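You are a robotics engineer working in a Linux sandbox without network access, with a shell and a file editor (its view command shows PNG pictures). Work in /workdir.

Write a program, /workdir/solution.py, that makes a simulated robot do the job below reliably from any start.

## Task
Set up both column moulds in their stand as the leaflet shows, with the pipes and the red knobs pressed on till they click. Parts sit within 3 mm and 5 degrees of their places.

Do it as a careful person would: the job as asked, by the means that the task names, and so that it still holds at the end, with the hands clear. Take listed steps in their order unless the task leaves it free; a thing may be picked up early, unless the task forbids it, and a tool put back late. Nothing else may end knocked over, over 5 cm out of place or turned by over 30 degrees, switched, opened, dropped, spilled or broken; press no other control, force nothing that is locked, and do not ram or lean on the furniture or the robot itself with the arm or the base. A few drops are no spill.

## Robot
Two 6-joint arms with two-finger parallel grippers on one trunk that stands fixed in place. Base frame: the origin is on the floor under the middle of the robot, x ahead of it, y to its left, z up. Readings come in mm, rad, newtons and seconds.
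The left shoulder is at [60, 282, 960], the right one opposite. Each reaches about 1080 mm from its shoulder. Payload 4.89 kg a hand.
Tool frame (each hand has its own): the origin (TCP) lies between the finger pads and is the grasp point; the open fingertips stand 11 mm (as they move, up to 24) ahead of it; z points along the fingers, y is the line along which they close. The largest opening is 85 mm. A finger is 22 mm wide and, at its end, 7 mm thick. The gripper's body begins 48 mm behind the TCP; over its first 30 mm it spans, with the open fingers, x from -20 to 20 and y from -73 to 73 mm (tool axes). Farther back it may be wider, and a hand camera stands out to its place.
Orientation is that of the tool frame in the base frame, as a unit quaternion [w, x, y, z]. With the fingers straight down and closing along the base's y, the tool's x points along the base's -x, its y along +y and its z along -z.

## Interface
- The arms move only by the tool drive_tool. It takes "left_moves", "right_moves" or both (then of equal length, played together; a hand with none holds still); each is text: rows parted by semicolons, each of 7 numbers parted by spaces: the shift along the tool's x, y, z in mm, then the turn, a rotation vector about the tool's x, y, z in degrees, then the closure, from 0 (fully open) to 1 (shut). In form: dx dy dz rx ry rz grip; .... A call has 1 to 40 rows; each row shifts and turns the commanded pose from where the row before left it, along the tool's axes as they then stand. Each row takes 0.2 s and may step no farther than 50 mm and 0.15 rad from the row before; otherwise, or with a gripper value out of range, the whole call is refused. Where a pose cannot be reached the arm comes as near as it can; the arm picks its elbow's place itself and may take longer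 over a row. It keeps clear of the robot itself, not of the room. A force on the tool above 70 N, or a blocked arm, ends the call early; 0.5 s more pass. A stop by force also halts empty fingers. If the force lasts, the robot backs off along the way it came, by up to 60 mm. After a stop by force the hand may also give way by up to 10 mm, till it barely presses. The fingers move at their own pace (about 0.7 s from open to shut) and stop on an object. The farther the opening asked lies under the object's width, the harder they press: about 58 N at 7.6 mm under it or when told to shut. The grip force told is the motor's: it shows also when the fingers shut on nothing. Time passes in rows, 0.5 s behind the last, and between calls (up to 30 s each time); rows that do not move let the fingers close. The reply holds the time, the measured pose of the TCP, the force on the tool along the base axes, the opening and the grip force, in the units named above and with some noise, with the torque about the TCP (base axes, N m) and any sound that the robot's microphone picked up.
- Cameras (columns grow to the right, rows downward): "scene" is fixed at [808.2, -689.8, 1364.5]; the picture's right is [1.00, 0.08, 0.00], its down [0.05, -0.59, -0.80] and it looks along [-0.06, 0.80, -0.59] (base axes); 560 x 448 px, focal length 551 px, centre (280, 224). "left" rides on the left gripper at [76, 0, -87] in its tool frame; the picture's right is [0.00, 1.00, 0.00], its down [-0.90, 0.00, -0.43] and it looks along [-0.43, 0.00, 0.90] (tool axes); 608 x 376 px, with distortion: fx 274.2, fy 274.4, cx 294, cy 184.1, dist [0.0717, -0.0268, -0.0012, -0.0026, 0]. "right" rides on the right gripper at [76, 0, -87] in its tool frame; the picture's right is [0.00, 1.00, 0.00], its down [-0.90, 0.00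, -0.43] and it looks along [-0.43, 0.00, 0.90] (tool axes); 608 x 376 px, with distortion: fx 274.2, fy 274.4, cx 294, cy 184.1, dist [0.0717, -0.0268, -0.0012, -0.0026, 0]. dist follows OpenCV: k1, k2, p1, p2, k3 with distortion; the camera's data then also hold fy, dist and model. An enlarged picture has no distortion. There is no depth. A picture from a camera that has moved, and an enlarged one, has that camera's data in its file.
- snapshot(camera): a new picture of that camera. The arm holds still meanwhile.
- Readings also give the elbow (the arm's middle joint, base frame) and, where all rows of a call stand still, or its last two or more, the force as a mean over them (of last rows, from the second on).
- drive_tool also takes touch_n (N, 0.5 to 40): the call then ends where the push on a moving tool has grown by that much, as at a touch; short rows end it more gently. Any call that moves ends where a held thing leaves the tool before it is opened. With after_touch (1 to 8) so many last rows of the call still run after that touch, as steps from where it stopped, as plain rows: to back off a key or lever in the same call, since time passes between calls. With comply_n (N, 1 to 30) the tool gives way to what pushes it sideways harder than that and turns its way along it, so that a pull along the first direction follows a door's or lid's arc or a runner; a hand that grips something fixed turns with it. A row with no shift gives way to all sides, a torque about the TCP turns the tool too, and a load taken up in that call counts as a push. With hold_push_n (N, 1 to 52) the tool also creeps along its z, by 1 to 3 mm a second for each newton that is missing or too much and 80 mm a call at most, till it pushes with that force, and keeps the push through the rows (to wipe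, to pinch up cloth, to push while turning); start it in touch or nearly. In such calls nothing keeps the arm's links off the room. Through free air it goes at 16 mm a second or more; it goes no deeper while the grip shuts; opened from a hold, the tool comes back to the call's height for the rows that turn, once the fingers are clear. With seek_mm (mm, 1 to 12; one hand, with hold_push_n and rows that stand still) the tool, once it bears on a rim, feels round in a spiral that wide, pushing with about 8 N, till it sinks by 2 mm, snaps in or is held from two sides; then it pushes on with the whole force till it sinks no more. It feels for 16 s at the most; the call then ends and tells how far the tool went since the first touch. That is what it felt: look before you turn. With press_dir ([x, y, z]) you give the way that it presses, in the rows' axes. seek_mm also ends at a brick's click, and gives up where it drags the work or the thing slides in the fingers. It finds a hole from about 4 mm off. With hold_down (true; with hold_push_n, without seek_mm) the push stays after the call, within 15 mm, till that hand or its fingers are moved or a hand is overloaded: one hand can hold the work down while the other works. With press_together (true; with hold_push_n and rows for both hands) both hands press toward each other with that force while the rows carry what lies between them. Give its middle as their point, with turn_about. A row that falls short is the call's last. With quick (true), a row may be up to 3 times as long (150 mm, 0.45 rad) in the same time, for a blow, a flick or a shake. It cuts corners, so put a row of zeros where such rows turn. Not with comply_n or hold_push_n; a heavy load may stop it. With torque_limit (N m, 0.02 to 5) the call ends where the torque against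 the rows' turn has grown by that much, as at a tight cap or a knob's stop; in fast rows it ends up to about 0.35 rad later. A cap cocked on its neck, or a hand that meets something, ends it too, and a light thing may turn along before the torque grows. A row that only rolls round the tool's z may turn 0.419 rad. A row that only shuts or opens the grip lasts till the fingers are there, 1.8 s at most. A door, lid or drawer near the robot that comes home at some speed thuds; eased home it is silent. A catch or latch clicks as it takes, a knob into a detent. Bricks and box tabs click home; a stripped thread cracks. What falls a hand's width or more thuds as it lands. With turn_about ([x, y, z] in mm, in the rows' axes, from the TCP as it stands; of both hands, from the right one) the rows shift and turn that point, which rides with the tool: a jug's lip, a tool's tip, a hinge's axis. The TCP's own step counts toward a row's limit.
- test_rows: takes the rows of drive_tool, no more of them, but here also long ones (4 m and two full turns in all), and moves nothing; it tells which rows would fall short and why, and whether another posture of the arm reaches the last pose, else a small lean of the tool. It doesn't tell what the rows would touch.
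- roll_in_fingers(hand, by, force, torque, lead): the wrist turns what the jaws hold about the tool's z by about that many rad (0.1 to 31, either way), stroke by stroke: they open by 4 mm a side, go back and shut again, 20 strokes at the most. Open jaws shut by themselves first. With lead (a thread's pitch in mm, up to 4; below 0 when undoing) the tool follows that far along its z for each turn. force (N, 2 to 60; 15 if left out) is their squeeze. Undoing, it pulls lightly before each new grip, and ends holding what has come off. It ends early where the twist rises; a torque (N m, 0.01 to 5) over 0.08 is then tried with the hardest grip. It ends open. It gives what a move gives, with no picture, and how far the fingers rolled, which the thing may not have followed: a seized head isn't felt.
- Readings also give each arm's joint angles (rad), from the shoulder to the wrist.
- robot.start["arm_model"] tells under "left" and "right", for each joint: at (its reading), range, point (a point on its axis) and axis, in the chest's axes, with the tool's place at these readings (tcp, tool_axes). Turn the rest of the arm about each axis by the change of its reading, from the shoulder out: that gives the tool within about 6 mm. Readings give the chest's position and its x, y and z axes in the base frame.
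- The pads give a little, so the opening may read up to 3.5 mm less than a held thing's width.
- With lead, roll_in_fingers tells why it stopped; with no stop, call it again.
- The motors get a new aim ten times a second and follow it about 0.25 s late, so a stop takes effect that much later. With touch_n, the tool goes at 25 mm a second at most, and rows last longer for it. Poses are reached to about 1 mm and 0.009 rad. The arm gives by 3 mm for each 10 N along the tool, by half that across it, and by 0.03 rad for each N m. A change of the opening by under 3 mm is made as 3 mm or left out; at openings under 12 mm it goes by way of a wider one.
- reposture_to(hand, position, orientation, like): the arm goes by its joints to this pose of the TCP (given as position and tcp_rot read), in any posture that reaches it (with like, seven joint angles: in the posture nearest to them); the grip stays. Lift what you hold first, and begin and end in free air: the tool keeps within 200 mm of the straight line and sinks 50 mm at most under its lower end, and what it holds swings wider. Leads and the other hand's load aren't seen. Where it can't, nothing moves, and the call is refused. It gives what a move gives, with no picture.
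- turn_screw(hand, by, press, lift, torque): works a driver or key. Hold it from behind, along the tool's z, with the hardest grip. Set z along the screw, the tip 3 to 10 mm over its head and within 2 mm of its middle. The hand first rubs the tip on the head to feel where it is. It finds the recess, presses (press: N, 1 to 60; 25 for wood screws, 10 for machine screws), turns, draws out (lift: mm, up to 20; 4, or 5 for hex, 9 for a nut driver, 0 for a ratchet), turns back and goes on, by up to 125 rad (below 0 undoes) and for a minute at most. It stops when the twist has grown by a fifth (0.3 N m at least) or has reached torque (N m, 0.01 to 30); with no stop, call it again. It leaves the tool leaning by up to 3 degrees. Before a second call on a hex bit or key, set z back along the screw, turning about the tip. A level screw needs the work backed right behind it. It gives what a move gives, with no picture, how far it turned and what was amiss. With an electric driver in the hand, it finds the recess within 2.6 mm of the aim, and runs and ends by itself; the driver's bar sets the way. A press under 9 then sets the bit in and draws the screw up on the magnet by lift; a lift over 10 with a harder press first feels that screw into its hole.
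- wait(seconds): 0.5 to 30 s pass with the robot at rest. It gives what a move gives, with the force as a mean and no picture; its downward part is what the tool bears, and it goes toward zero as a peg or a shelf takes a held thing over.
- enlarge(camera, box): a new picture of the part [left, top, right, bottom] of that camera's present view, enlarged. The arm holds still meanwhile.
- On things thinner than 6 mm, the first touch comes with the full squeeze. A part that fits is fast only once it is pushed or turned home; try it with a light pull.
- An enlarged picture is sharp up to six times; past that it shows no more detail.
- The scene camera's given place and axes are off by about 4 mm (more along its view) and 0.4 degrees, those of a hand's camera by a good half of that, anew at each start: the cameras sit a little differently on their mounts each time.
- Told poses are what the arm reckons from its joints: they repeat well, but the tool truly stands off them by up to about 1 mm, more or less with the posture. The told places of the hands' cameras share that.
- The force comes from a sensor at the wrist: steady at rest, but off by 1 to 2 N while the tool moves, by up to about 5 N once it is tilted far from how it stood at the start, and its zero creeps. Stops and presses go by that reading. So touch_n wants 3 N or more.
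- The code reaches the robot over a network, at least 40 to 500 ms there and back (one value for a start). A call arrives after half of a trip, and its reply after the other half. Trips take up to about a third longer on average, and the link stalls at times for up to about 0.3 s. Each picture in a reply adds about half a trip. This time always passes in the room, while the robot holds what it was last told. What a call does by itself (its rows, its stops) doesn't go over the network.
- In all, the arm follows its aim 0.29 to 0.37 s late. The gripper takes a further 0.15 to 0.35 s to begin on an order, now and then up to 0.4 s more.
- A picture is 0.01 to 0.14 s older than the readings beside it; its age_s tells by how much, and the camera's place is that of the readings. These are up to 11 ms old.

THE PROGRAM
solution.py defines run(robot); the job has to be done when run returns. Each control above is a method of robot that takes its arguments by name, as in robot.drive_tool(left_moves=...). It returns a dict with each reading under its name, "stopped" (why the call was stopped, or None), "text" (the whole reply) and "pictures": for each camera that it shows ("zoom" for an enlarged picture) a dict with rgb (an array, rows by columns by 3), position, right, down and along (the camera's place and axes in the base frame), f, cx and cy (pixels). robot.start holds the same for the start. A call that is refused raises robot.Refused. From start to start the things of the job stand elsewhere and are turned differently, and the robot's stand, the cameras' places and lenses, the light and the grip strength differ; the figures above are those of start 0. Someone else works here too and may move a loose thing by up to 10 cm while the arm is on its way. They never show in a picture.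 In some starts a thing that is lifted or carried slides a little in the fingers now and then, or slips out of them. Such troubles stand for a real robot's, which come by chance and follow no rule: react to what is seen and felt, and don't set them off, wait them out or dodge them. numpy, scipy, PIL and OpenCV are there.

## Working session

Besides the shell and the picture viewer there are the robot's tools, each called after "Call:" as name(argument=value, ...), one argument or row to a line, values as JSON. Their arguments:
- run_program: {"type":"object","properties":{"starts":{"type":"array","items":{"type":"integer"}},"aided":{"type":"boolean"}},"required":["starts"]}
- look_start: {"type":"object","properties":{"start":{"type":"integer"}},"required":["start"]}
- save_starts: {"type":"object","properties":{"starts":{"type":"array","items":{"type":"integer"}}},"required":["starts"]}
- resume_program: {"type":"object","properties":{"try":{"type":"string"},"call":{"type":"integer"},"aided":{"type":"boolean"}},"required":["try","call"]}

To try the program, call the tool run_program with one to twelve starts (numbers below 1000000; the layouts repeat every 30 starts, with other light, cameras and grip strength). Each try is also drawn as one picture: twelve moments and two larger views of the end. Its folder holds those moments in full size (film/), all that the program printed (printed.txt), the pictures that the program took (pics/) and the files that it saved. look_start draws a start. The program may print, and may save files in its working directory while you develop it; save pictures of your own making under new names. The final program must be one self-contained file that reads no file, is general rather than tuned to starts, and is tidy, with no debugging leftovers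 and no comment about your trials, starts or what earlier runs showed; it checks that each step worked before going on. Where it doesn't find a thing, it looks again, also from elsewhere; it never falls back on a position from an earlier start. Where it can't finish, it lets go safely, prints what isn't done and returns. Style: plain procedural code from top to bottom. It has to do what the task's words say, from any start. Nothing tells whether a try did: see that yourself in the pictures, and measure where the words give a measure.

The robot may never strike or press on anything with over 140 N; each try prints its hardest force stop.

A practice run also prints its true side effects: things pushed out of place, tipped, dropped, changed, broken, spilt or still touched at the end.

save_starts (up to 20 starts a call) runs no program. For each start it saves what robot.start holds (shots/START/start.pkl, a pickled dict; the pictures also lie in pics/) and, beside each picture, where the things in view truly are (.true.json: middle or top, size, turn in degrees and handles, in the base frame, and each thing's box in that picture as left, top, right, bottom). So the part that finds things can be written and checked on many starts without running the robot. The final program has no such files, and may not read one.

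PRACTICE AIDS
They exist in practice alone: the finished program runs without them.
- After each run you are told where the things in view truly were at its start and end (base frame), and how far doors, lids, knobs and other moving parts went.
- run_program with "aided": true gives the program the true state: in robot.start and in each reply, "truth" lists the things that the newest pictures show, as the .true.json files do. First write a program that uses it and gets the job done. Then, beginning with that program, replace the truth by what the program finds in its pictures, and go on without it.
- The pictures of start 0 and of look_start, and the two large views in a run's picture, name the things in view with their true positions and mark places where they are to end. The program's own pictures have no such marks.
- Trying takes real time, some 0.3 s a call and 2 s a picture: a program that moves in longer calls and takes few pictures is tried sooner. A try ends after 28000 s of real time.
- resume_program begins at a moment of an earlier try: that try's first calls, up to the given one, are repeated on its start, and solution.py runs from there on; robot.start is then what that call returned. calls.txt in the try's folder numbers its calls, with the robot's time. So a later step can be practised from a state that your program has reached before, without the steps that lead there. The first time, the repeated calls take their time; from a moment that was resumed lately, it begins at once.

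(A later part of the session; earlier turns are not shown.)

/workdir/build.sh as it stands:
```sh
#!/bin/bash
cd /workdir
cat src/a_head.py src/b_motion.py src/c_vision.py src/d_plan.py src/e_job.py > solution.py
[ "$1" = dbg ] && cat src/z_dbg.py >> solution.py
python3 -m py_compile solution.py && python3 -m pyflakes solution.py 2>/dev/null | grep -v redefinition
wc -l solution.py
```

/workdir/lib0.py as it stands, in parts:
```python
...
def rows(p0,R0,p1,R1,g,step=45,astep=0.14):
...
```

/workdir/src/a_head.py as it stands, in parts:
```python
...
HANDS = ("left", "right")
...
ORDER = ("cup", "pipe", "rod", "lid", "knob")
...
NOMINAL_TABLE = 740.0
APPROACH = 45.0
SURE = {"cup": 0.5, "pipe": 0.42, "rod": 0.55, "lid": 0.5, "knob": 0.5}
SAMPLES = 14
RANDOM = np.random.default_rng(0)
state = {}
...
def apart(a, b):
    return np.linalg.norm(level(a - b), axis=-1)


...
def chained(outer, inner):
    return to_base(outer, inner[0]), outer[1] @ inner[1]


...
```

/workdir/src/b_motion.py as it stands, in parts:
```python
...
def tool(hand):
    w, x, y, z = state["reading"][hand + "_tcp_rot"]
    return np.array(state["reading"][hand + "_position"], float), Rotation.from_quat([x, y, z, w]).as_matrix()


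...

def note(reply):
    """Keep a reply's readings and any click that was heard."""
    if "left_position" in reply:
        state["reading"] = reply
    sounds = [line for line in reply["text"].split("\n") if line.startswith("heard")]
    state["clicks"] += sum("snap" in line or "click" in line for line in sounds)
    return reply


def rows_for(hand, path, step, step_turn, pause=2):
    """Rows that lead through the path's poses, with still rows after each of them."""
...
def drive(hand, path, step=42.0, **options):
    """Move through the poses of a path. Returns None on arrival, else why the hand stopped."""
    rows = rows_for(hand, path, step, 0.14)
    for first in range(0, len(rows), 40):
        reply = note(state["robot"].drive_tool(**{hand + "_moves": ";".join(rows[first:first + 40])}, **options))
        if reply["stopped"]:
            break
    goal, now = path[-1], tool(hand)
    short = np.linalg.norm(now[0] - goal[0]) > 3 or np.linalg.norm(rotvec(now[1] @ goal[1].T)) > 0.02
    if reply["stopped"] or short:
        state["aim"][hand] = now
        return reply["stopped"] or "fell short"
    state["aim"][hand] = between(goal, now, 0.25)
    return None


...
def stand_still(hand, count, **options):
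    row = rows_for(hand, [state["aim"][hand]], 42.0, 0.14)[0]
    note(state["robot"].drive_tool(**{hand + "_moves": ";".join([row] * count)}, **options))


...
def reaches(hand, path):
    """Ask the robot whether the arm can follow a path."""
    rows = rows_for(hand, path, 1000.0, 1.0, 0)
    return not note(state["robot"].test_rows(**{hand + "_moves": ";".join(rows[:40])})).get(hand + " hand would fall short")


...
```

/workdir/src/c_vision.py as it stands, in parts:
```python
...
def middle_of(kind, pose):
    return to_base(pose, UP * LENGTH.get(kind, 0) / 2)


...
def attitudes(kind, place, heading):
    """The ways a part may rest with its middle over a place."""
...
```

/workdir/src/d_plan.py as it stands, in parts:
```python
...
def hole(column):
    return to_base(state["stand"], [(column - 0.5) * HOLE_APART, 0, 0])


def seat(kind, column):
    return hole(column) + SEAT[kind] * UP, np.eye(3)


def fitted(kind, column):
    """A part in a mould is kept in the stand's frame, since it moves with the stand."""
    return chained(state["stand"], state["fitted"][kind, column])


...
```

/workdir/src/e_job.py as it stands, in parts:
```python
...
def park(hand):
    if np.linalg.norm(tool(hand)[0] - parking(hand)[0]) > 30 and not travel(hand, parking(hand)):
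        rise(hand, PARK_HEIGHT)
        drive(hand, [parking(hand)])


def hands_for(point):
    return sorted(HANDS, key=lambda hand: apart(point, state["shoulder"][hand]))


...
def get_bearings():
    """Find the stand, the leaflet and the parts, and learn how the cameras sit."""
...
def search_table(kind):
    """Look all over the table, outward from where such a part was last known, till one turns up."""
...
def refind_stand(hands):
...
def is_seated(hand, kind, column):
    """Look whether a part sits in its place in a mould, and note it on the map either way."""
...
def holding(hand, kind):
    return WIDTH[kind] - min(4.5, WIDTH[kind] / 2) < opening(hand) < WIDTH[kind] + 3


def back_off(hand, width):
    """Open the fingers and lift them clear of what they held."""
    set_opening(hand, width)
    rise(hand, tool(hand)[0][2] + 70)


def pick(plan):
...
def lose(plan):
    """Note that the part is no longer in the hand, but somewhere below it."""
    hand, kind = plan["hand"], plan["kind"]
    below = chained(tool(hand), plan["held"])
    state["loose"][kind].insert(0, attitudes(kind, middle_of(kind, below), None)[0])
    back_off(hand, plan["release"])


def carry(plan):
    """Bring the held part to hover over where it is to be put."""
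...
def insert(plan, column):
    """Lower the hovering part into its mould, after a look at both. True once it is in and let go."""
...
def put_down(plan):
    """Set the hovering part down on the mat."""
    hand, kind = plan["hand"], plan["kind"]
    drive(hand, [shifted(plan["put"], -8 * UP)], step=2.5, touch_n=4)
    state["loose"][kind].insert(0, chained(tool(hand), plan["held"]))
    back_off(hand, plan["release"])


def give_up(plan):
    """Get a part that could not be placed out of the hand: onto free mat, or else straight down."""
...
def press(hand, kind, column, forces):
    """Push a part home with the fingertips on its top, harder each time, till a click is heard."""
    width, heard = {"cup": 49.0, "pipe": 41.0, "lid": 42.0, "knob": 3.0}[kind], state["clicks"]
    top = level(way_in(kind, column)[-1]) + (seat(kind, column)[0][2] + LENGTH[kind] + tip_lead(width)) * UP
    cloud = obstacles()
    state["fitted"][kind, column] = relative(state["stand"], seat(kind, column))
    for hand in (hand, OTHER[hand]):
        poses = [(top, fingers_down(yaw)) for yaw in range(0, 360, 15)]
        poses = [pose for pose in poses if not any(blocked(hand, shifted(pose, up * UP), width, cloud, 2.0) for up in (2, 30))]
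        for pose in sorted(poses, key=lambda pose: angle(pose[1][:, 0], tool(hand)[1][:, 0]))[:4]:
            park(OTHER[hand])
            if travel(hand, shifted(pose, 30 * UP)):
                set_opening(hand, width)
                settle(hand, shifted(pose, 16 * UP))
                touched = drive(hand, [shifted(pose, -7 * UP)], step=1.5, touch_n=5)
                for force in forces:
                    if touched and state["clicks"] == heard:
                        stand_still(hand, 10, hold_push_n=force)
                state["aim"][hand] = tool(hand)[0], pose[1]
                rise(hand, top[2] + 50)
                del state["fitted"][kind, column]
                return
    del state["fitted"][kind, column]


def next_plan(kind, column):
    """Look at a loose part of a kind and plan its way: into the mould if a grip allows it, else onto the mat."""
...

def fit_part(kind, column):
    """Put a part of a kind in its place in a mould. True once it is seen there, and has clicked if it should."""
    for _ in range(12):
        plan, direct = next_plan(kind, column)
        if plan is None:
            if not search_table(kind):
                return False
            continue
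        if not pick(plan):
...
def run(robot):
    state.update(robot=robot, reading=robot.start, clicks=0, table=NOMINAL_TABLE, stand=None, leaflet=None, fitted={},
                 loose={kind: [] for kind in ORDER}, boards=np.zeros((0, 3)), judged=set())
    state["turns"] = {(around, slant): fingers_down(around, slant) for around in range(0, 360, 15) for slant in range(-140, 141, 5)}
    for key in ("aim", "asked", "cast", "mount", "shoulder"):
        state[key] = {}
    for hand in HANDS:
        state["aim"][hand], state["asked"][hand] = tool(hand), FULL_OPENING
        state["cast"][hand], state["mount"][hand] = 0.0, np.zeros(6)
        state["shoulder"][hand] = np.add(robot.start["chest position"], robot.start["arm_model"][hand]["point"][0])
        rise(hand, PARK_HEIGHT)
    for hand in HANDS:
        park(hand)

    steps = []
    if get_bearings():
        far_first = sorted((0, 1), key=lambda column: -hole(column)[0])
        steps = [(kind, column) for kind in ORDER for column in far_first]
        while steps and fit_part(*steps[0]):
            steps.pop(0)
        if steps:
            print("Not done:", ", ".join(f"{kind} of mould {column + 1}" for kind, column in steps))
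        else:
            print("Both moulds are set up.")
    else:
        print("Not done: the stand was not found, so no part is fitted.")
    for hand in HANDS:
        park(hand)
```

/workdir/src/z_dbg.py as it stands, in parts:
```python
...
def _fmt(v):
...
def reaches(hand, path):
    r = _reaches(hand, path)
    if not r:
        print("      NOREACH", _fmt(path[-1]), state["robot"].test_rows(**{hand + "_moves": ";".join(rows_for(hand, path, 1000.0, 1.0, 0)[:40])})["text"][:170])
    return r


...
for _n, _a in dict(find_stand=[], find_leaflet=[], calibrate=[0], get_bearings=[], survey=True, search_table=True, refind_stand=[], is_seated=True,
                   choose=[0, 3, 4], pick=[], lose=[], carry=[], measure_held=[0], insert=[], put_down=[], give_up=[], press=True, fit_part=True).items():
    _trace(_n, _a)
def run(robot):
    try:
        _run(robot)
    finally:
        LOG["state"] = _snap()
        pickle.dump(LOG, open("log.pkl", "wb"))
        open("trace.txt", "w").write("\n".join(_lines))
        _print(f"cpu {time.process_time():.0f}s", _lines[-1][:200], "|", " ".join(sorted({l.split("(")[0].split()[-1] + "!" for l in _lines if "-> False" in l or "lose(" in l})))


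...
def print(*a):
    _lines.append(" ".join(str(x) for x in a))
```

```bash
cd /workdir && grep -h "drive .*{} at\|NOR" runs/016_start7/trace.txt | cut -c1-200; grep -n -B8 -A14 "drive .*{} at.*stopped.*force" runs/016_start7/trace.txt | cut -c1-220
```

```text
      drive right {} at [444.8,156.5,980.0] off [-0.6,-0.9,-10.2] F[-0.1, 0.0, 0.1] op 2.0 stopped in row 3 (right hand): the held thing left the tool;
      drive right {} at [427.3,54.4,980.6] off [-0.7,-0.3,-9.6] F[-0.2, 0.3, 0.1] op 2.0 stopped in row 3 (right hand): the held thing left the tool;
```

```bash
cd /workdir && for s in 5 8; do echo "=== $s"; awk '/-> False/{c=1} c{print} /^[0-9]+ fit_part/{c=0}' runs/016_start$s/trace.txt | grep -v "track_stand\|measure_held(" | cut -c1-200; grep -B3 "carry() -> False" runs/016_start$s/trace.txt | cut -c1-200; done
```

```text
=== 5
113  insert() -> False [0s]
116   lose() -> None [0s]
116  give_up() -> None [0s]
126   find_stand() -> <[454.4,-19.0,757.8] z[0.0,0.0,1.0]> [0s]
126  refind_stand() -> True [0s]
140  survey(cup,[503.9,-27.9,756.0]) -> [<[506.3,-26.4,747.3] z[-0.0,0.0,1.0]>] [2s]
140  choose(cup,110.00,0.00) -> plan(right cup c3.5 w76.0 g<[506.2,-26.3,781.4] z[0.0,-0.0,-1.0]> held<[0.0,0.0,34.1] z[0.0,0.0,-1.0]> put<[505.9,-26.3,781.0] z[0.0,-0.0,-1.0]>) [0s]
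      #3 pick cup [v40] at [506.1,-26.2,747.3] d[-0.2,0.1,-0.0] a0.1 sup 0.75 merit 0.90
      drive right {'touch_n': 6} at [506.5,-26.3,781.8] off [0.5,-0.1,0.4] F[-0.1, 0.1, 0.4] op 76.0 None
153  pick() -> True [0s]
156   carry() -> True [0s]
      #4 measure_held cup [v43] at [505.3,-26.0,856.6] d[-0.3,0.8,0.3] a0.1 sup 0.75 merit 0.90
      drive right {'touch_n': 4} at [506.8,-26.6,782.0] off [0.6,0.2,3.7] F[0.0, 0.1, 0.3] op 58.0 stopped in row 9 (right hand): the force on the tool changed
165  insert() -> True [0s]
      #7 is_seated cup [v45,v47] at [506.3,-26.4,747.1] d[0.8,0.1,0.4] a0.6 sup 0.82 merit 0.96
171  is_seated(right,cup,0) -> True [0s]
171 fit_part(cup,0) -> True [15s]
347   carry() -> False [0s]
347  insert() -> False [0s]
350   lose() -> None [0s]
350  give_up() -> None [0s]
357   find_stand() -> <[454.7,-19.1,757.4] z[0.0,0.0,1.0]> [0s]
357  refind_stand() -> True [1s]
363  survey(rod,[460.2,-326.3,821.0]) -> [<[473.6,-182.7,749.0] z[-0.0,-0.0,1.0]>,<[462.2,-355.0,770.1] z[0.08,-0.98,-0.18]>] [3s]
371  survey(rod,[468.2,-431.0,756.2]) -> [<[462.0,-355.0,770.1] z[0.08,-0.98,-0.18]>] [2s]
371  choose(rod,160.00,0.00) -> None [4s]
371  choose(rod,30.00,0.00) -> plan(right rod c13.8 w24.0 g<[469.0,-444.2,764.4] z[-0.06,0.77,-0.64]> held<[61.3,0.0,65.5] z[-0.77,0.0,-0.64]> put<[285.2,-20.9,828.1] z[-0.2,0.74,-0.64]>) [0s]
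      #26 pick rod [v99] at [461.2,-354.7,770.0] d[-0.9,0.2,-0.1] a0.1 sup 0.66 merit 0.94
      drive right {'touch_n': 6} at [468.8,-444.2,764.7] off [0.6,-0.2,0.3] F[0.5, 3.3, 0.3] op 24.4 None
387  pick() -> True [0s]
396  carry() -> True [0s]
      drive right {'touch_n': 4} at [285.4,-20.3,828.6] off [0.2,0.6,8.5] F[1.5, 3.8, 0.5] op 6.0 stopped in row 15 (right hand): the force on the tool change
402  put_down() -> None [0s]
411  survey(rod,[282.3,-9.6,816.8]) -> [<[282.7,-9.4,740.8] z[0.0,-0.0,1.0]>] [3s]
411  choose(rod,160.00,0.00) -> plan(right rod c2.7 w24.0 g<[283.3,-8.7,892.8] z[-0.04,-0.07,-1.0]> held<[-12.2,0.0,151.6] z[0.09,0.0,-1.0]> put<[507.1,-25.9,902.5] z[-0.08,-0.04,-1.0]>) [0s]
      #27 pick rod [v104] at [282.9,-9.8,740.8] d[-0.1,-0.5,-0.0] a0.2 sup 0.81 merit 1.03
      drive right {'touch_n': 6} at [284.0,-9.4,893.0] off [0.5,-0.3,0.2] F[0.1, 0.0, -0.1] op 23.9 None
424  pick() -> True [0s]
428   carry() -> True [0s]
      #28 measure_held rod [v107] at [506.0,-26.4,912.6] d[-0.1,1.1,1.4] a0.9 sup 0.80 merit 1.00
      #30 track_part pipe [v106] at [505.8,-26.5,751.0] d[0.1,-0.8,-0.0] a0.4 sup 0.79 merit 0.88
      drive right {'touch_n': 4} at [506.6,-27.4,904.9] off [0.6,-0.1,6.7] F[0.0, -0.4, 0.0] op 6.0 stopped in row 7 (right hand): the force on the tool changed
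446  insert() -> True [0s]
      #32 is_seated rod [v109,v111] at [507.3,-26.4,750.9] d[1.6,0.5,0.6] a0.1 sup 0.91 merit 0.00
452  is_seated(right,rod,0) -> True [0s]
452 fit_part(rod,0) -> True [18s]
      drive right {'touch_n': 6} at [459.2,-326.3,899.7] off [-0.3,-0.3,0.2] F[-0.1, -0.3, 0.4] op 24.4 None
345  pick() -> True [0s]
      drive right {} at [459.6,-326.4,1063.6] off [-44.5,-298.7,1.0] F[-0.6, -0.2, -0.7] op 0.0 stopped in row 5 (right hand): the held thing left the tool;
347   carry() -> False [0s]
=== 8
367   carry() -> False [0s]
367  insert() -> False [0s]
370   lose() -> None [0s]
370  give_up() -> None [0s]
379   find_stand() -> <[422.2,42.4,758.1] z[0.0,0.0,1.0]> [0s]
379  refind_stand() -> True [1s]
391  survey(rod,[450.8,-106.1,821.3]) -> [<[480.4,-154.9,748.5] z[-0.0,0.0,1.0]>] [2s]
398  survey(rod,[480.2,-154.8,826.0]) -> [<[480.3,-155.0,749.0] z[-0.0,0.0,1.0]>] [2s]
398  choose(rod,160.00,0.00) -> plan(right rod c2.8 w24.0 g<[480.1,-154.8,901.1] z[0.0,-0.0,-1.0]> held<[0.0,0.0,152.1] z[0.0,0.0,-1.0]> put<[387.0,4.2,902.8] z[-0.0,-0.0,-1.0]>) [0s]
      #29 pick rod [v101] at [479.9,-155.2,749.0] d[-0.8,-0.5,0.1] a0.4 sup 0.75 merit 0.98
      drive right {'touch_n': 6} at [479.7,-155.6,901.3] off [0.0,-0.5,0.2] F[0.2, 0.2, 0.5] op 23.9 None
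410  pick() -> True [0s]
415   carry() -> True [0s]
      #30 measure_held rod [v104] at [386.1,4.0,912.8] d[-0.9,0.3,1.5] a0.4 sup 0.81 merit 1.12
      #32 track_part pipe [v103] at [386.5,3.4,751.2] d[-0.1,-0.0,0.0] a0.2 sup 0.80 merit 0.97
      drive right {'touch_n': 4} at [387.6,3.2,904.1] off [0.4,0.6,5.6] F[0.2, 0.2, 0.9] op 5.9 stopped in row 8 (right hand): the force on the tool changed
436  insert() -> True [0s]
      #34 is_seated rod [v106,v108] at [387.4,5.8,750.4] d[0.7,1.9,-0.3] a0.4 sup 0.80 merit 0.00
442  is_seated(right,rod,0) -> True [0s]
442 fit_part(rod,0) -> True [8s]
544  pick() -> False [0s]
552  survey(knob,[303.9,-279.1,760.8]) -> [<[359.3,-286.6,749.6] z[-0.0,0.0,1.0]>,<[316.6,-183.9,749.8] z[-0.0,-0.0,1.0]>] [1s]
558  survey(knob,[359.3,-286.6,760.6]) -> [<[359.5,-286.5,749.2] z[-0.0,0.0,1.0]>,<[316.8,-183.8,749.0] z[0.0,-0.0,1.0]>] [1s]
558  choose(knob,62.00,0.00) -> plan(right knob c1.7 w42.0 g<[359.5,-286.5,778.0] z[0.0,-0.0,-1.0]> held<[0.0,0.0,28.8] z[-0.0,-0.0,-1.0]> put<[456.8,79.7,922.4] z[-0.0,0.0,-1.0]>) [0s]
      #52 pick knob [v146] at [358.6,-286.5,748.8] d[-0.9,-0.0,-0.4] a0.1 sup 0.88 merit 0.92
      drive right {'touch_n': 6} at [358.5,-286.6,778.9] off [-0.1,-0.1,0.9] F[0.5, 0.3, 0.7] op 41.9 None
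570  pick() -> True [0s]
576   carry() -> True [0s]
      #53 measure_held knob [v149] at [456.9,81.5,953.2] d[0.3,1.6,-2.4] a0.7 sup 0.73 merit 0.73
      #55 track_part rod [v148] at [457.7,81.9,750.7] d[0.5,-0.2,0.0] a0.1 sup 0.96 merit 0.00
      drive right {'touch_n': 4} at [457.4,79.6,926.1] off [0.2,0.3,3.3] F[0.5, 0.1, 1.4] op 23.6 stopped in row 11 (right hand): the force on the tool change
586  insert() -> True [0s]
      drive right {'touch_n': 5} at [457.7,81.2,941.5] off [-0.1,0.0,8.7] F[-0.2, 0.1, 2.3] op 2.0 stopped in row 14 (right hand): the force on the tool change
       598.6 heard: snap
      drive right {} at [457.6,81.2,972.4] off [-0.7,-1.8,-17.4] F[-0.3, 0.5, 0.3] op 2.0 stopped in row 3 (right hand): the held thing left the tool;
601  press(right,knob,1,[20,35,50]) -> None [0s]
      #57 is_seated knob [v151,v153] at [458.6,81.1,894.8] d[1.6,1.1,1.2] a1.4 sup 0.85 merit 0.83
608  is_seated(right,knob,1) -> True [0s]
608 fit_part(knob,1) -> True [5s]
      drive right {'touch_n': 6} at [500.9,-190.7,901.1] off [-0.2,0.2,0.8] F[0.3, -0.1, 0.4] op 23.9 None
365  pick() -> True [0s]
      drive right {} at [450.7,-105.8,1042.2] off [64.9,-109.3,-20.6] F[-0.2, 0.3, 0.0] op 0.0 stopped in row 8 (right hand): the held thing left the tool;
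367   carry() -> False [0s]
```

```bash
cd /workdir && sed -n 8,18p runs/016_start5/trace.txt | cut -c1-200; echo; grep "drive\|heard" runs/016_start7/trace.txt | cut -c1-170 | head -24; grep -i "force" runs/016_start7/calls.txt | head
```

```text
      #0 pick cup [v30] at [307.9,233.0,748.4] d[0.0,0.4,-0.8] a0.2 sup 0.86 merit 1.09
      drive left {'touch_n': 6} at [308.6,231.8,783.4] off [-0.3,-0.5,0.2] F[0.1, -0.1, -0.1] op 76.4 None
104  pick() -> True [0s]
109   carry() -> True [0s]
      #1 measure_held cup [v33] at [503.1,-28.2,856.0] d[0.2,-0.4,-0.8] a0.2 sup 0.57 merit 0.74
109   measure_held(plan(left cup c1.7 w76.0 g<[308.9,231.9,783.2] z[-0.07,0.05,-1.0]> held<[-2.0,-0.2,35.2] z[0.09,-0.0,-1.0]> put<[505.1,-28.4,781.1] z[-0.08,0.04,-1.0]>)) -> True [0s]
      #2 track_stand stand [v31,v32] at [452.7,-20.6,758.9] d[0.2,-0.2,-0.1] a0.0 sup 0.81 merit 0.00
      drive left {} at [504.9,-28.0,809.3] off [-0.3,0.2,0.2] F[0.2, 0.0, 0.0] op 48.9 stopped in row 10 (left hand): the held thing left the tool;
113  insert() -> False [0s]
116   lose() -> None [0s]
116  give_up() -> None [0s]

      drive left {'touch_n': 6} at [324.0,433.0,783.7] off [0.8,-0.6,0.1] F[-0.8, -0.1, 0.4] op 76.4 None
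      drive left {'touch_n': 4} at [447.1,153.5,782.9] off [0.4,-0.1,4.0] F[0.2, -0.1, 0.3] op 56.8 stopped in row 10 (left hand): the force on the tool changed
      drive left {'touch_n': 6} at [314.1,347.8,783.1] off [-0.5,-0.3,0.0] F[-0.4, -0.6, -0.3] op 76.0 None
      drive left {'touch_n': 4} at [429.7,51.3,782.6] off [0.0,-0.2,4.0] F[-0.2, -0.5, 0.3] op 58.0 stopped in row 9 (left hand): the force on the tool changed 
      drive left {'touch_n': 6} at [514.3,368.6,778.8] off [0.0,0.5,0.2] F[-1.2, -0.6, 0.8] op 68.4 None
      drive left {'touch_n': 4} at [441.7,159.8,839.9] off [0.5,-0.0,5.7] F[-0.7, 0.3, 1.1] op 49.2 stopped in row 12 (left hand): the force on the tool changed
      drive left {'touch_n': 5} at [444.2,155.9,885.9] off [0.3,-0.1,9.1] F[-0.1, -0.2, 0.8] op 41.2 stopped in row 14 (left hand): the force on the tool changed
       265.3 heard: snap
      drive left {'touch_n': 6} at [423.3,292.7,778.5] off [0.4,0.6,-0.0] F[-0.2, -0.7, 0.0] op 68.4 None
      drive left {'touch_n': 4} at [429.7,48.2,837.1] off [0.0,-0.2,6.2] F[-0.5, 0.2, 1.4] op 49.6 stopped in row 12 (left hand): the force on the tool changed
      drive left {'touch_n': 5} at [428.4,52.2,885.7] off [0.9,-0.4,9.0] F[-0.6, -0.5, 0.8] op 41.2 stopped in row 13 (left hand): the force on the tool changed
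       341.9 heard: snap
      drive right {'touch_n': 6} at [481.5,-186.3,899.4] off [0.1,0.1,0.0] F[0.1, 0.2, 0.3] op 24.4 None
      drive right {'touch_n': 4} at [445.5,155.8,902.2] off [1.6,0.6,5.6] F[0.3, 0.3, 0.2] op 6.0 stopped in row 7 (right hand): the force on the tool changed
      drive right {'touch_n': 6} at [309.6,-69.0,900.9] off [0.2,-0.0,0.3] F[0.3, -0.1, 0.6] op 23.6 None
      drive right {'touch_n': 4} at [428.2,53.9,903.7] off [0.5,0.6,6.4] F[-0.2, -0.2, 0.3] op 6.0 stopped in row 7 (right hand): the force on the tool changed
      drive right {'touch_n': 6} at [378.3,-214.0,775.3] off [0.7,-0.1,0.8] F[0.1, 0.0, 0.2] op 74.4 None
      drive right {'touch_n': 4} at [445.8,156.4,881.5] off [0.9,0.3,3.7] F[0.1, 0.0, 1.4] op 54.8 stopped in row 30 (right hand): the force on the tool change
      drive right {'touch_n': 6} at [394.9,-58.8,774.8] off [0.9,0.1,0.5] F[0.1, 0.1, 0.2] op 74.4 None
      drive right {'touch_n': 4} at [428.0,54.5,881.1] off [-0.3,0.5,3.7] F[-0.1, -0.3, 2.1] op 55.6 stopped in row 30 (right hand): the force on the tool change
      drive right {'touch_n': 6} at [309.1,-195.4,778.2] off [0.4,-0.1,0.4] F[-0.4, 0.4, 0.4] op 42.4 None
      drive right {'touch_n': 4} at [444.8,155.7,925.4] off [0.1,0.4,3.2] F[0.3, 0.4, 1.2] op 23.6 stopped in row 11 (right hand): the force on the tool change
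      drive right {'touch_n': 5} at [444.9,157.3,942.0] off [0.2,0.3,8.8] F[-0.3, 0.3, 2.0] op 2.8 stopped in row 14 (right hand): the force on the tool change
       688.2 heard: snap
```

```bash
cd /workdir && awk '$2>250 && $2<272 || $2>328 && $2<346 || $2>676 && $2<692|| $2>742 && $2<757' runs/016_start7/calls.txt | tr '\n' ';' | sed 's/drive_tool/d/g; s/test_rows/t/g; s/enlarge/e/g'; echo; grep -h "press(\|heard\|touch_n': 5" runs/016_start{5,8,12}/trace.txt | cut -c1-100 | grep -v drive | tr '\n' ';' | sed 's/  */ /g'
```

```text
168 251.0 s d;169 252.8 s d;170 254.4 s d;171 258.0 s d;172 261.0 s d;173 264.0 s d;174 265.3 s d;175 267.1 s d;176 268.9 s d;177 269.3 s t;213 328.6 s d;214 330.2 s d;215 331.8 s d;216 335.3 s d;217 338.3 s d;218 341.9 s d;219 343.8 s d;425 676.2 s d;426 676.6 s t;427 678.2 s d;428 680.0 s d;429 681.6 s d;430 685.2 s d;431 688.2 s d;432 689.5 s d;433 691.1 s d;471 743.2 s d;472 744.8 s d;473 746.4 s d;474 750.0 s d;475 753.0 s d;476 754.3 s d;477 755.9 s d;
 261.7 heard: snap;264 press(left,pipe,0,[20,35,50]) -> None [0s]; 314.3 heard: snap;317 press(left,pipe,1,[20,35,50]) -> None [0s]; 626.5 heard: snap;629 press(right,knob,0,[20,35,50]) -> None [0s]; 675.3 heard: snap;678 press(right,knob,1,[20,35,50]) -> None [0s]; 222.4 heard: snap;225 press(left,pipe,1,[20,35,50]) -> None [0s]; 283.9 heard: snap;287 press(left,pipe,0,[20,35,50]) -> None [0s]; 598.6 heard: snap;601 press(right,knob,1,[20,35,50]) -> None [0s]; 647.8 heard: snap;650 press(right,knob,0,[20,35,50]) -> None [0s]; 220.1 heard: snap;223 press(left,pipe,1,[20,35,50]) -> None [0s]; 280.2 heard: snap;283 press(left,pipe,0,[20,35,50]) -> None [0s]; 523.0 heard: snap;525 press(right,knob,1,[20,35,50]) -> None [0s]; 576.0 heard: snap;578 press(right,knob,0,[20,35,50]) -> None [0s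];
```

```bash
cd /workdir && cat > solution.py <<'E'
def run(robot):
    g = 1 - 41/85
    print(robot.start["left_position"], robot.start["left_force"])
    for f in (15, 24, 32, 39, 45, 50):
        r = robot.drive_tool(left_moves=";".join([f"0 0 0 0 0 0 {g}"]*8), hold_push_n=f, hold_down=True)
        print(f, r["time"], r["left_position"], r["left_force"], r["stopped"], [l for l in r["text"].split("\n") if l.startswith("heard") or "push" in l])
        if "heard" in r["text"]: break
    r = robot.drive_tool(left_moves=";".join([f"0 0 -10 0 0 0 {g}"]*4+[f"0 0 0 0 0 0 {g}"]*2))
    print(r["time"], r["left_position"], r["left_force"], r["stopped"])
E
```

```text
(no output)
```

Call:
resume_program(
  try="016_start7",
  call=171,
)

```text
start 7: the program ran to its end; ended at 274 s after 6 calls; force stops 0; side effects: none; picture: runs/017_start7/film.png
truly, at the start (base frame, mm): column stand middle [436.0, 105.0, 750.0], turned -99.0 degrees; end cup middle [320.0, 434.0, 761.0], turned -76.0 degrees; pull rod middle [310.0, -70.0, 826.0], turned 146.0 degrees; guide lid middle [395.0, -59.0, 758.0], turned -114.0 degrees; end cup middle [312.0, 349.0, 761.0], turned 91.0 degrees; pull rod middle [483.0, -187.0, 826.0], turned -87.0 degrees; guide lid middle [379.0, -214.0, 758.0], turned -170.0 degrees; column pipe middle [495.0, 345.0, 774.0], turned 140.0 degrees; pull knob middle [334.0, -131.0, 760.0], turned -8.0 degrees; column pipe middle [409.0, 318.0, 774.0], turned 24.0 degrees; pull knob middle [310.0, -196.0, 760.0], turned 93.0 degrees; column mould leaflet middle [718.0, 125.0, 873.0], turned -84.0 degrees; face cloth middle [561.0, -457.0, 760.0], its own corners [[580.0, -384.0, 745.0], [505.0, -446.0, 743.0], [539.0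, -601.0, 743.0], [657.0, -396.0, 745.0]], 35% lying open; rod board middle [395.0, -139.0, 744.0], turned -87.0 degrees; pipe board middle [384.0, 396.0, 744.0], turned -76.0 degrees
truly, at the end (base frame, mm): column stand middle [436.0, 105.0, 750.0], turned -99.0 degrees; end cup middle [445.0, 156.0, 760.0], turned -108.0 degrees; pull rod middle [310.0, -70.0, 826.0], turned 146.0 degrees; guide lid middle [395.0, -59.0, 758.0], turned -114.0 degrees; end cup middle [428.0, 53.0, 760.0], turned 79.0 degrees; pull rod middle [483.0, -187.0, 826.0], turned -87.0 degrees; guide lid middle [379.0, -214.0, 758.0], turned -170.0 degrees; column pipe middle [445.0, 156.0, 807.0], turned 109.0 degrees; pull knob middle [334.0, -131.0, 760.0], turned -8.0 degrees; column pipe middle [409.0, 318.0, 774.0], turned 24.0 degrees; pull knob middle [310.0, -196.0, 760.0], turned 93.0 degrees; column mould leaflet middle [718.0, 125.0, 873.0], turned -84.0 degrees; pipe board middle [384.0, 396.0, 744.0], turned -76.0 degrees; rod board middle [395.0, -139.0, 744.0], turned -87.0 degrees; face cloth middle [561.0, -457.0, 760.0], its own corners [[580.0, -384.0, 745.0], [505.0, -446.0, 743.0], [539.0, -601.0, 743.0], [657.0, -396.0, 745.0]], 35% lying open
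[444.4, 155.7, 885.6] [-0.1, -0.2, 0.8]
15 260.6 [444.8, 155.2, 885.1] [-1.4, 0.0, 15.2] None []
24 263.2 [444.9, 155.1, 884.8] [-1.2, 0.3, 22.7] None []
32 265.8 [445.4, 154.9, 884.8] [-1.9, 0.4, 32.6] None []
39 268.4 [445.9, 154.4, 884.6] [-2.7, 0.5, 37.6] None []
45 271.8 [443.9, 154.6, 883.8] [-0.9, 0.0, 3.3] stopped in row 8 (left hand): the held thing left the tool; the commanded pose is now the measured one ['heard: snap']
273.9 [443.9, 154.9, 923.7] [-0.4, -0.4, 0.1] None
```

```bash
cd /workdir && python3 - <<'E'
p='src/e_job.py'; s=open(p).read()
s=s.replace('''                    if touched and state["clicks"] == heard:
                        stand_still(hand, 10, hold_push_n=force)''','''                    if touched and state["clicks"] == heard:
                        stand_still(hand, 8, hold_push_n=force, hold_down=True)''')
old=s[s.index("def fit_part("):s.index("def run(")]
new='''def secure(hand, kind, column, heard):
    """Press home a part that has been put in, and see that it is seated; if not, it counts as loose again."""
    for again in (False, True):
        if kind in CLICKING and state["clicks"] == heard:
            press(hand, kind, column, PRESS_FORCES)
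        elif again and kind != "rod":
            press(hand, kind, column, PRESS_FORCES[:1])
        if is_seated(hand, kind, column):
            if kind not in CLICKING or state["clicks"] > heard:
                return
            if again:
                return state["silent"].append((kind, column))
            del state["fitted"][kind, column]
    state["loose"][kind].insert(0, seat(kind, column))


def lacking(kind):
    """The moulds that have no such part yet, the farther one first."""
    return [column for column in sorted((0, 1), key=lambda column: -hole(column)[0]) if (kind, column) not in state["fitted"]]


def fit_one(kind, column):
    """One try at getting a part into a mould, or a step toward that. False where no way is left."""
    plan, direct = next_plan(kind, column)
    if plan is None:
        return search_table(kind)
    if not pick(plan):
        return True
    hand, heard = plan["hand"], state["clicks"]
    if direct and insert(plan, column):
        secure(hand, kind, column, heard)
    elif not direct and carry(plan):
        put_down(plan)
    elif holding(hand, kind):
        give_up(plan)
        refind_stand(hands_for(state["stand"][0]))
    else:
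        below = lose(plan)
        for column in lacking(kind):
            if apart(below[0], hole(column)) < 90 and is_seated(hand, kind, column):
                state["loose"][kind] = [pose for pose in state["loose"][kind] if pose is not below]
                del state["fitted"][kind, column]
                secure(hand, kind, column, heard)
                break
    return True


def fit_both(kind):
    for _ in range(20):
        if not lacking(kind) or not fit_one(kind, lacking(kind)[0]):
            break
    return not lacking(kind)


'''
s=s.replace(old,new)
s=s.replace('''    below = chained(tool(hand), plan["held"])
    state["loose"][kind].insert(0, attitudes(kind, middle_of(kind, below), None)[0])
    back_off(hand, plan["release"])
''','''    below = attitudes(kind, middle_of(kind, chained(tool(hand), plan["held"])), None)[0]
    state["loose"][kind].insert(0, below)
    back_off(hand, plan["release"])
    return below
''')
old=s[s.index("    steps = []\n"):]
new='''    if not get_bearings():
        print("Not done: the stand was not found, so no part is fitted.")
    elif all(fit_both(kind) for kind in ORDER):
        print("Both moulds are set up.")
    else:
        print("Not done:", ", ".join(f"{kind} of mould {column + 1}" for kind in ORDER for column in lacking(kind)))
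    for kind, column in state["silent"]:
        print(f"Not sure: the {kind} of mould {column + 1} is in place and was pressed, but no click was heard.")
    for hand in HANDS:
        park(hand)
'''
s=s.replace(old,new)
s=s.replace("boards=np.zeros((0, 3)), judged=set())","boards=np.zeros((0, 3)), judged=set(), silent=[])")
open(p,'w').write(s)
p='src/a_head.py'; s=open(p).read()
s=s.replace('''APPROACH = 45.0
''','''APPROACH = 45.0
CLICKING, PRESS_FORCES = ("pipe", "knob"), (15, 24, 32, 39, 45, 51)
''')
open(p,'w').write(s)
p='src/b_motion.py'; s=open(p).read()
s=s.replace('''    return not note(state["robot"].test_rows(**{hand + "_moves": ";".join(rows[:40])})).get(hand + " hand would fall short")''','''    try:
        return not note(state["robot"].test_rows(**{hand + "_moves": ";".join(rows)})).get(hand + " hand would fall short")
    except state["robot"].Refused:
        return False''')
open(p,'w').write(s)
p='src/z_dbg.py'; s=open(p).read()
s=s.replace("fit_part=True","fit_one=True, secure=[1, 2]")
s=s.replace('''        print("      NOREACH", _fmt(path[-1]), state["robot"].test_rows(**{hand + "_moves": ";".join(rows_for(hand, path, 1000.0, 1.0, 0)[:40])})["text"][:170])''','''        print("      NOREACH", hand, _fmt(path[-1]), _last[0]["text"][:170].replace("\\n", " "))''')
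s=s.replace('''def note(reply):
''','''_last = [None]


def note(reply):
    _last[0] = reply
    if reply.get("stopped") and "changed" not in reply["stopped"] and "left the tool" not in reply["stopped"]:
        print("      STOP", reply["time"], reply["stopped"][:150])
''')
s=s.replace('''if "-> False" in l or "lose(" in l})))''','''if "-> False" in l or "lose(" in l} | {w for l in _lines for w in ("STOP", "NOREACH", "NOROUTE") if w in l})))''')
open(p,'w').write(s)
E
./build.sh dbg
```

```text
1597 solution.py
```

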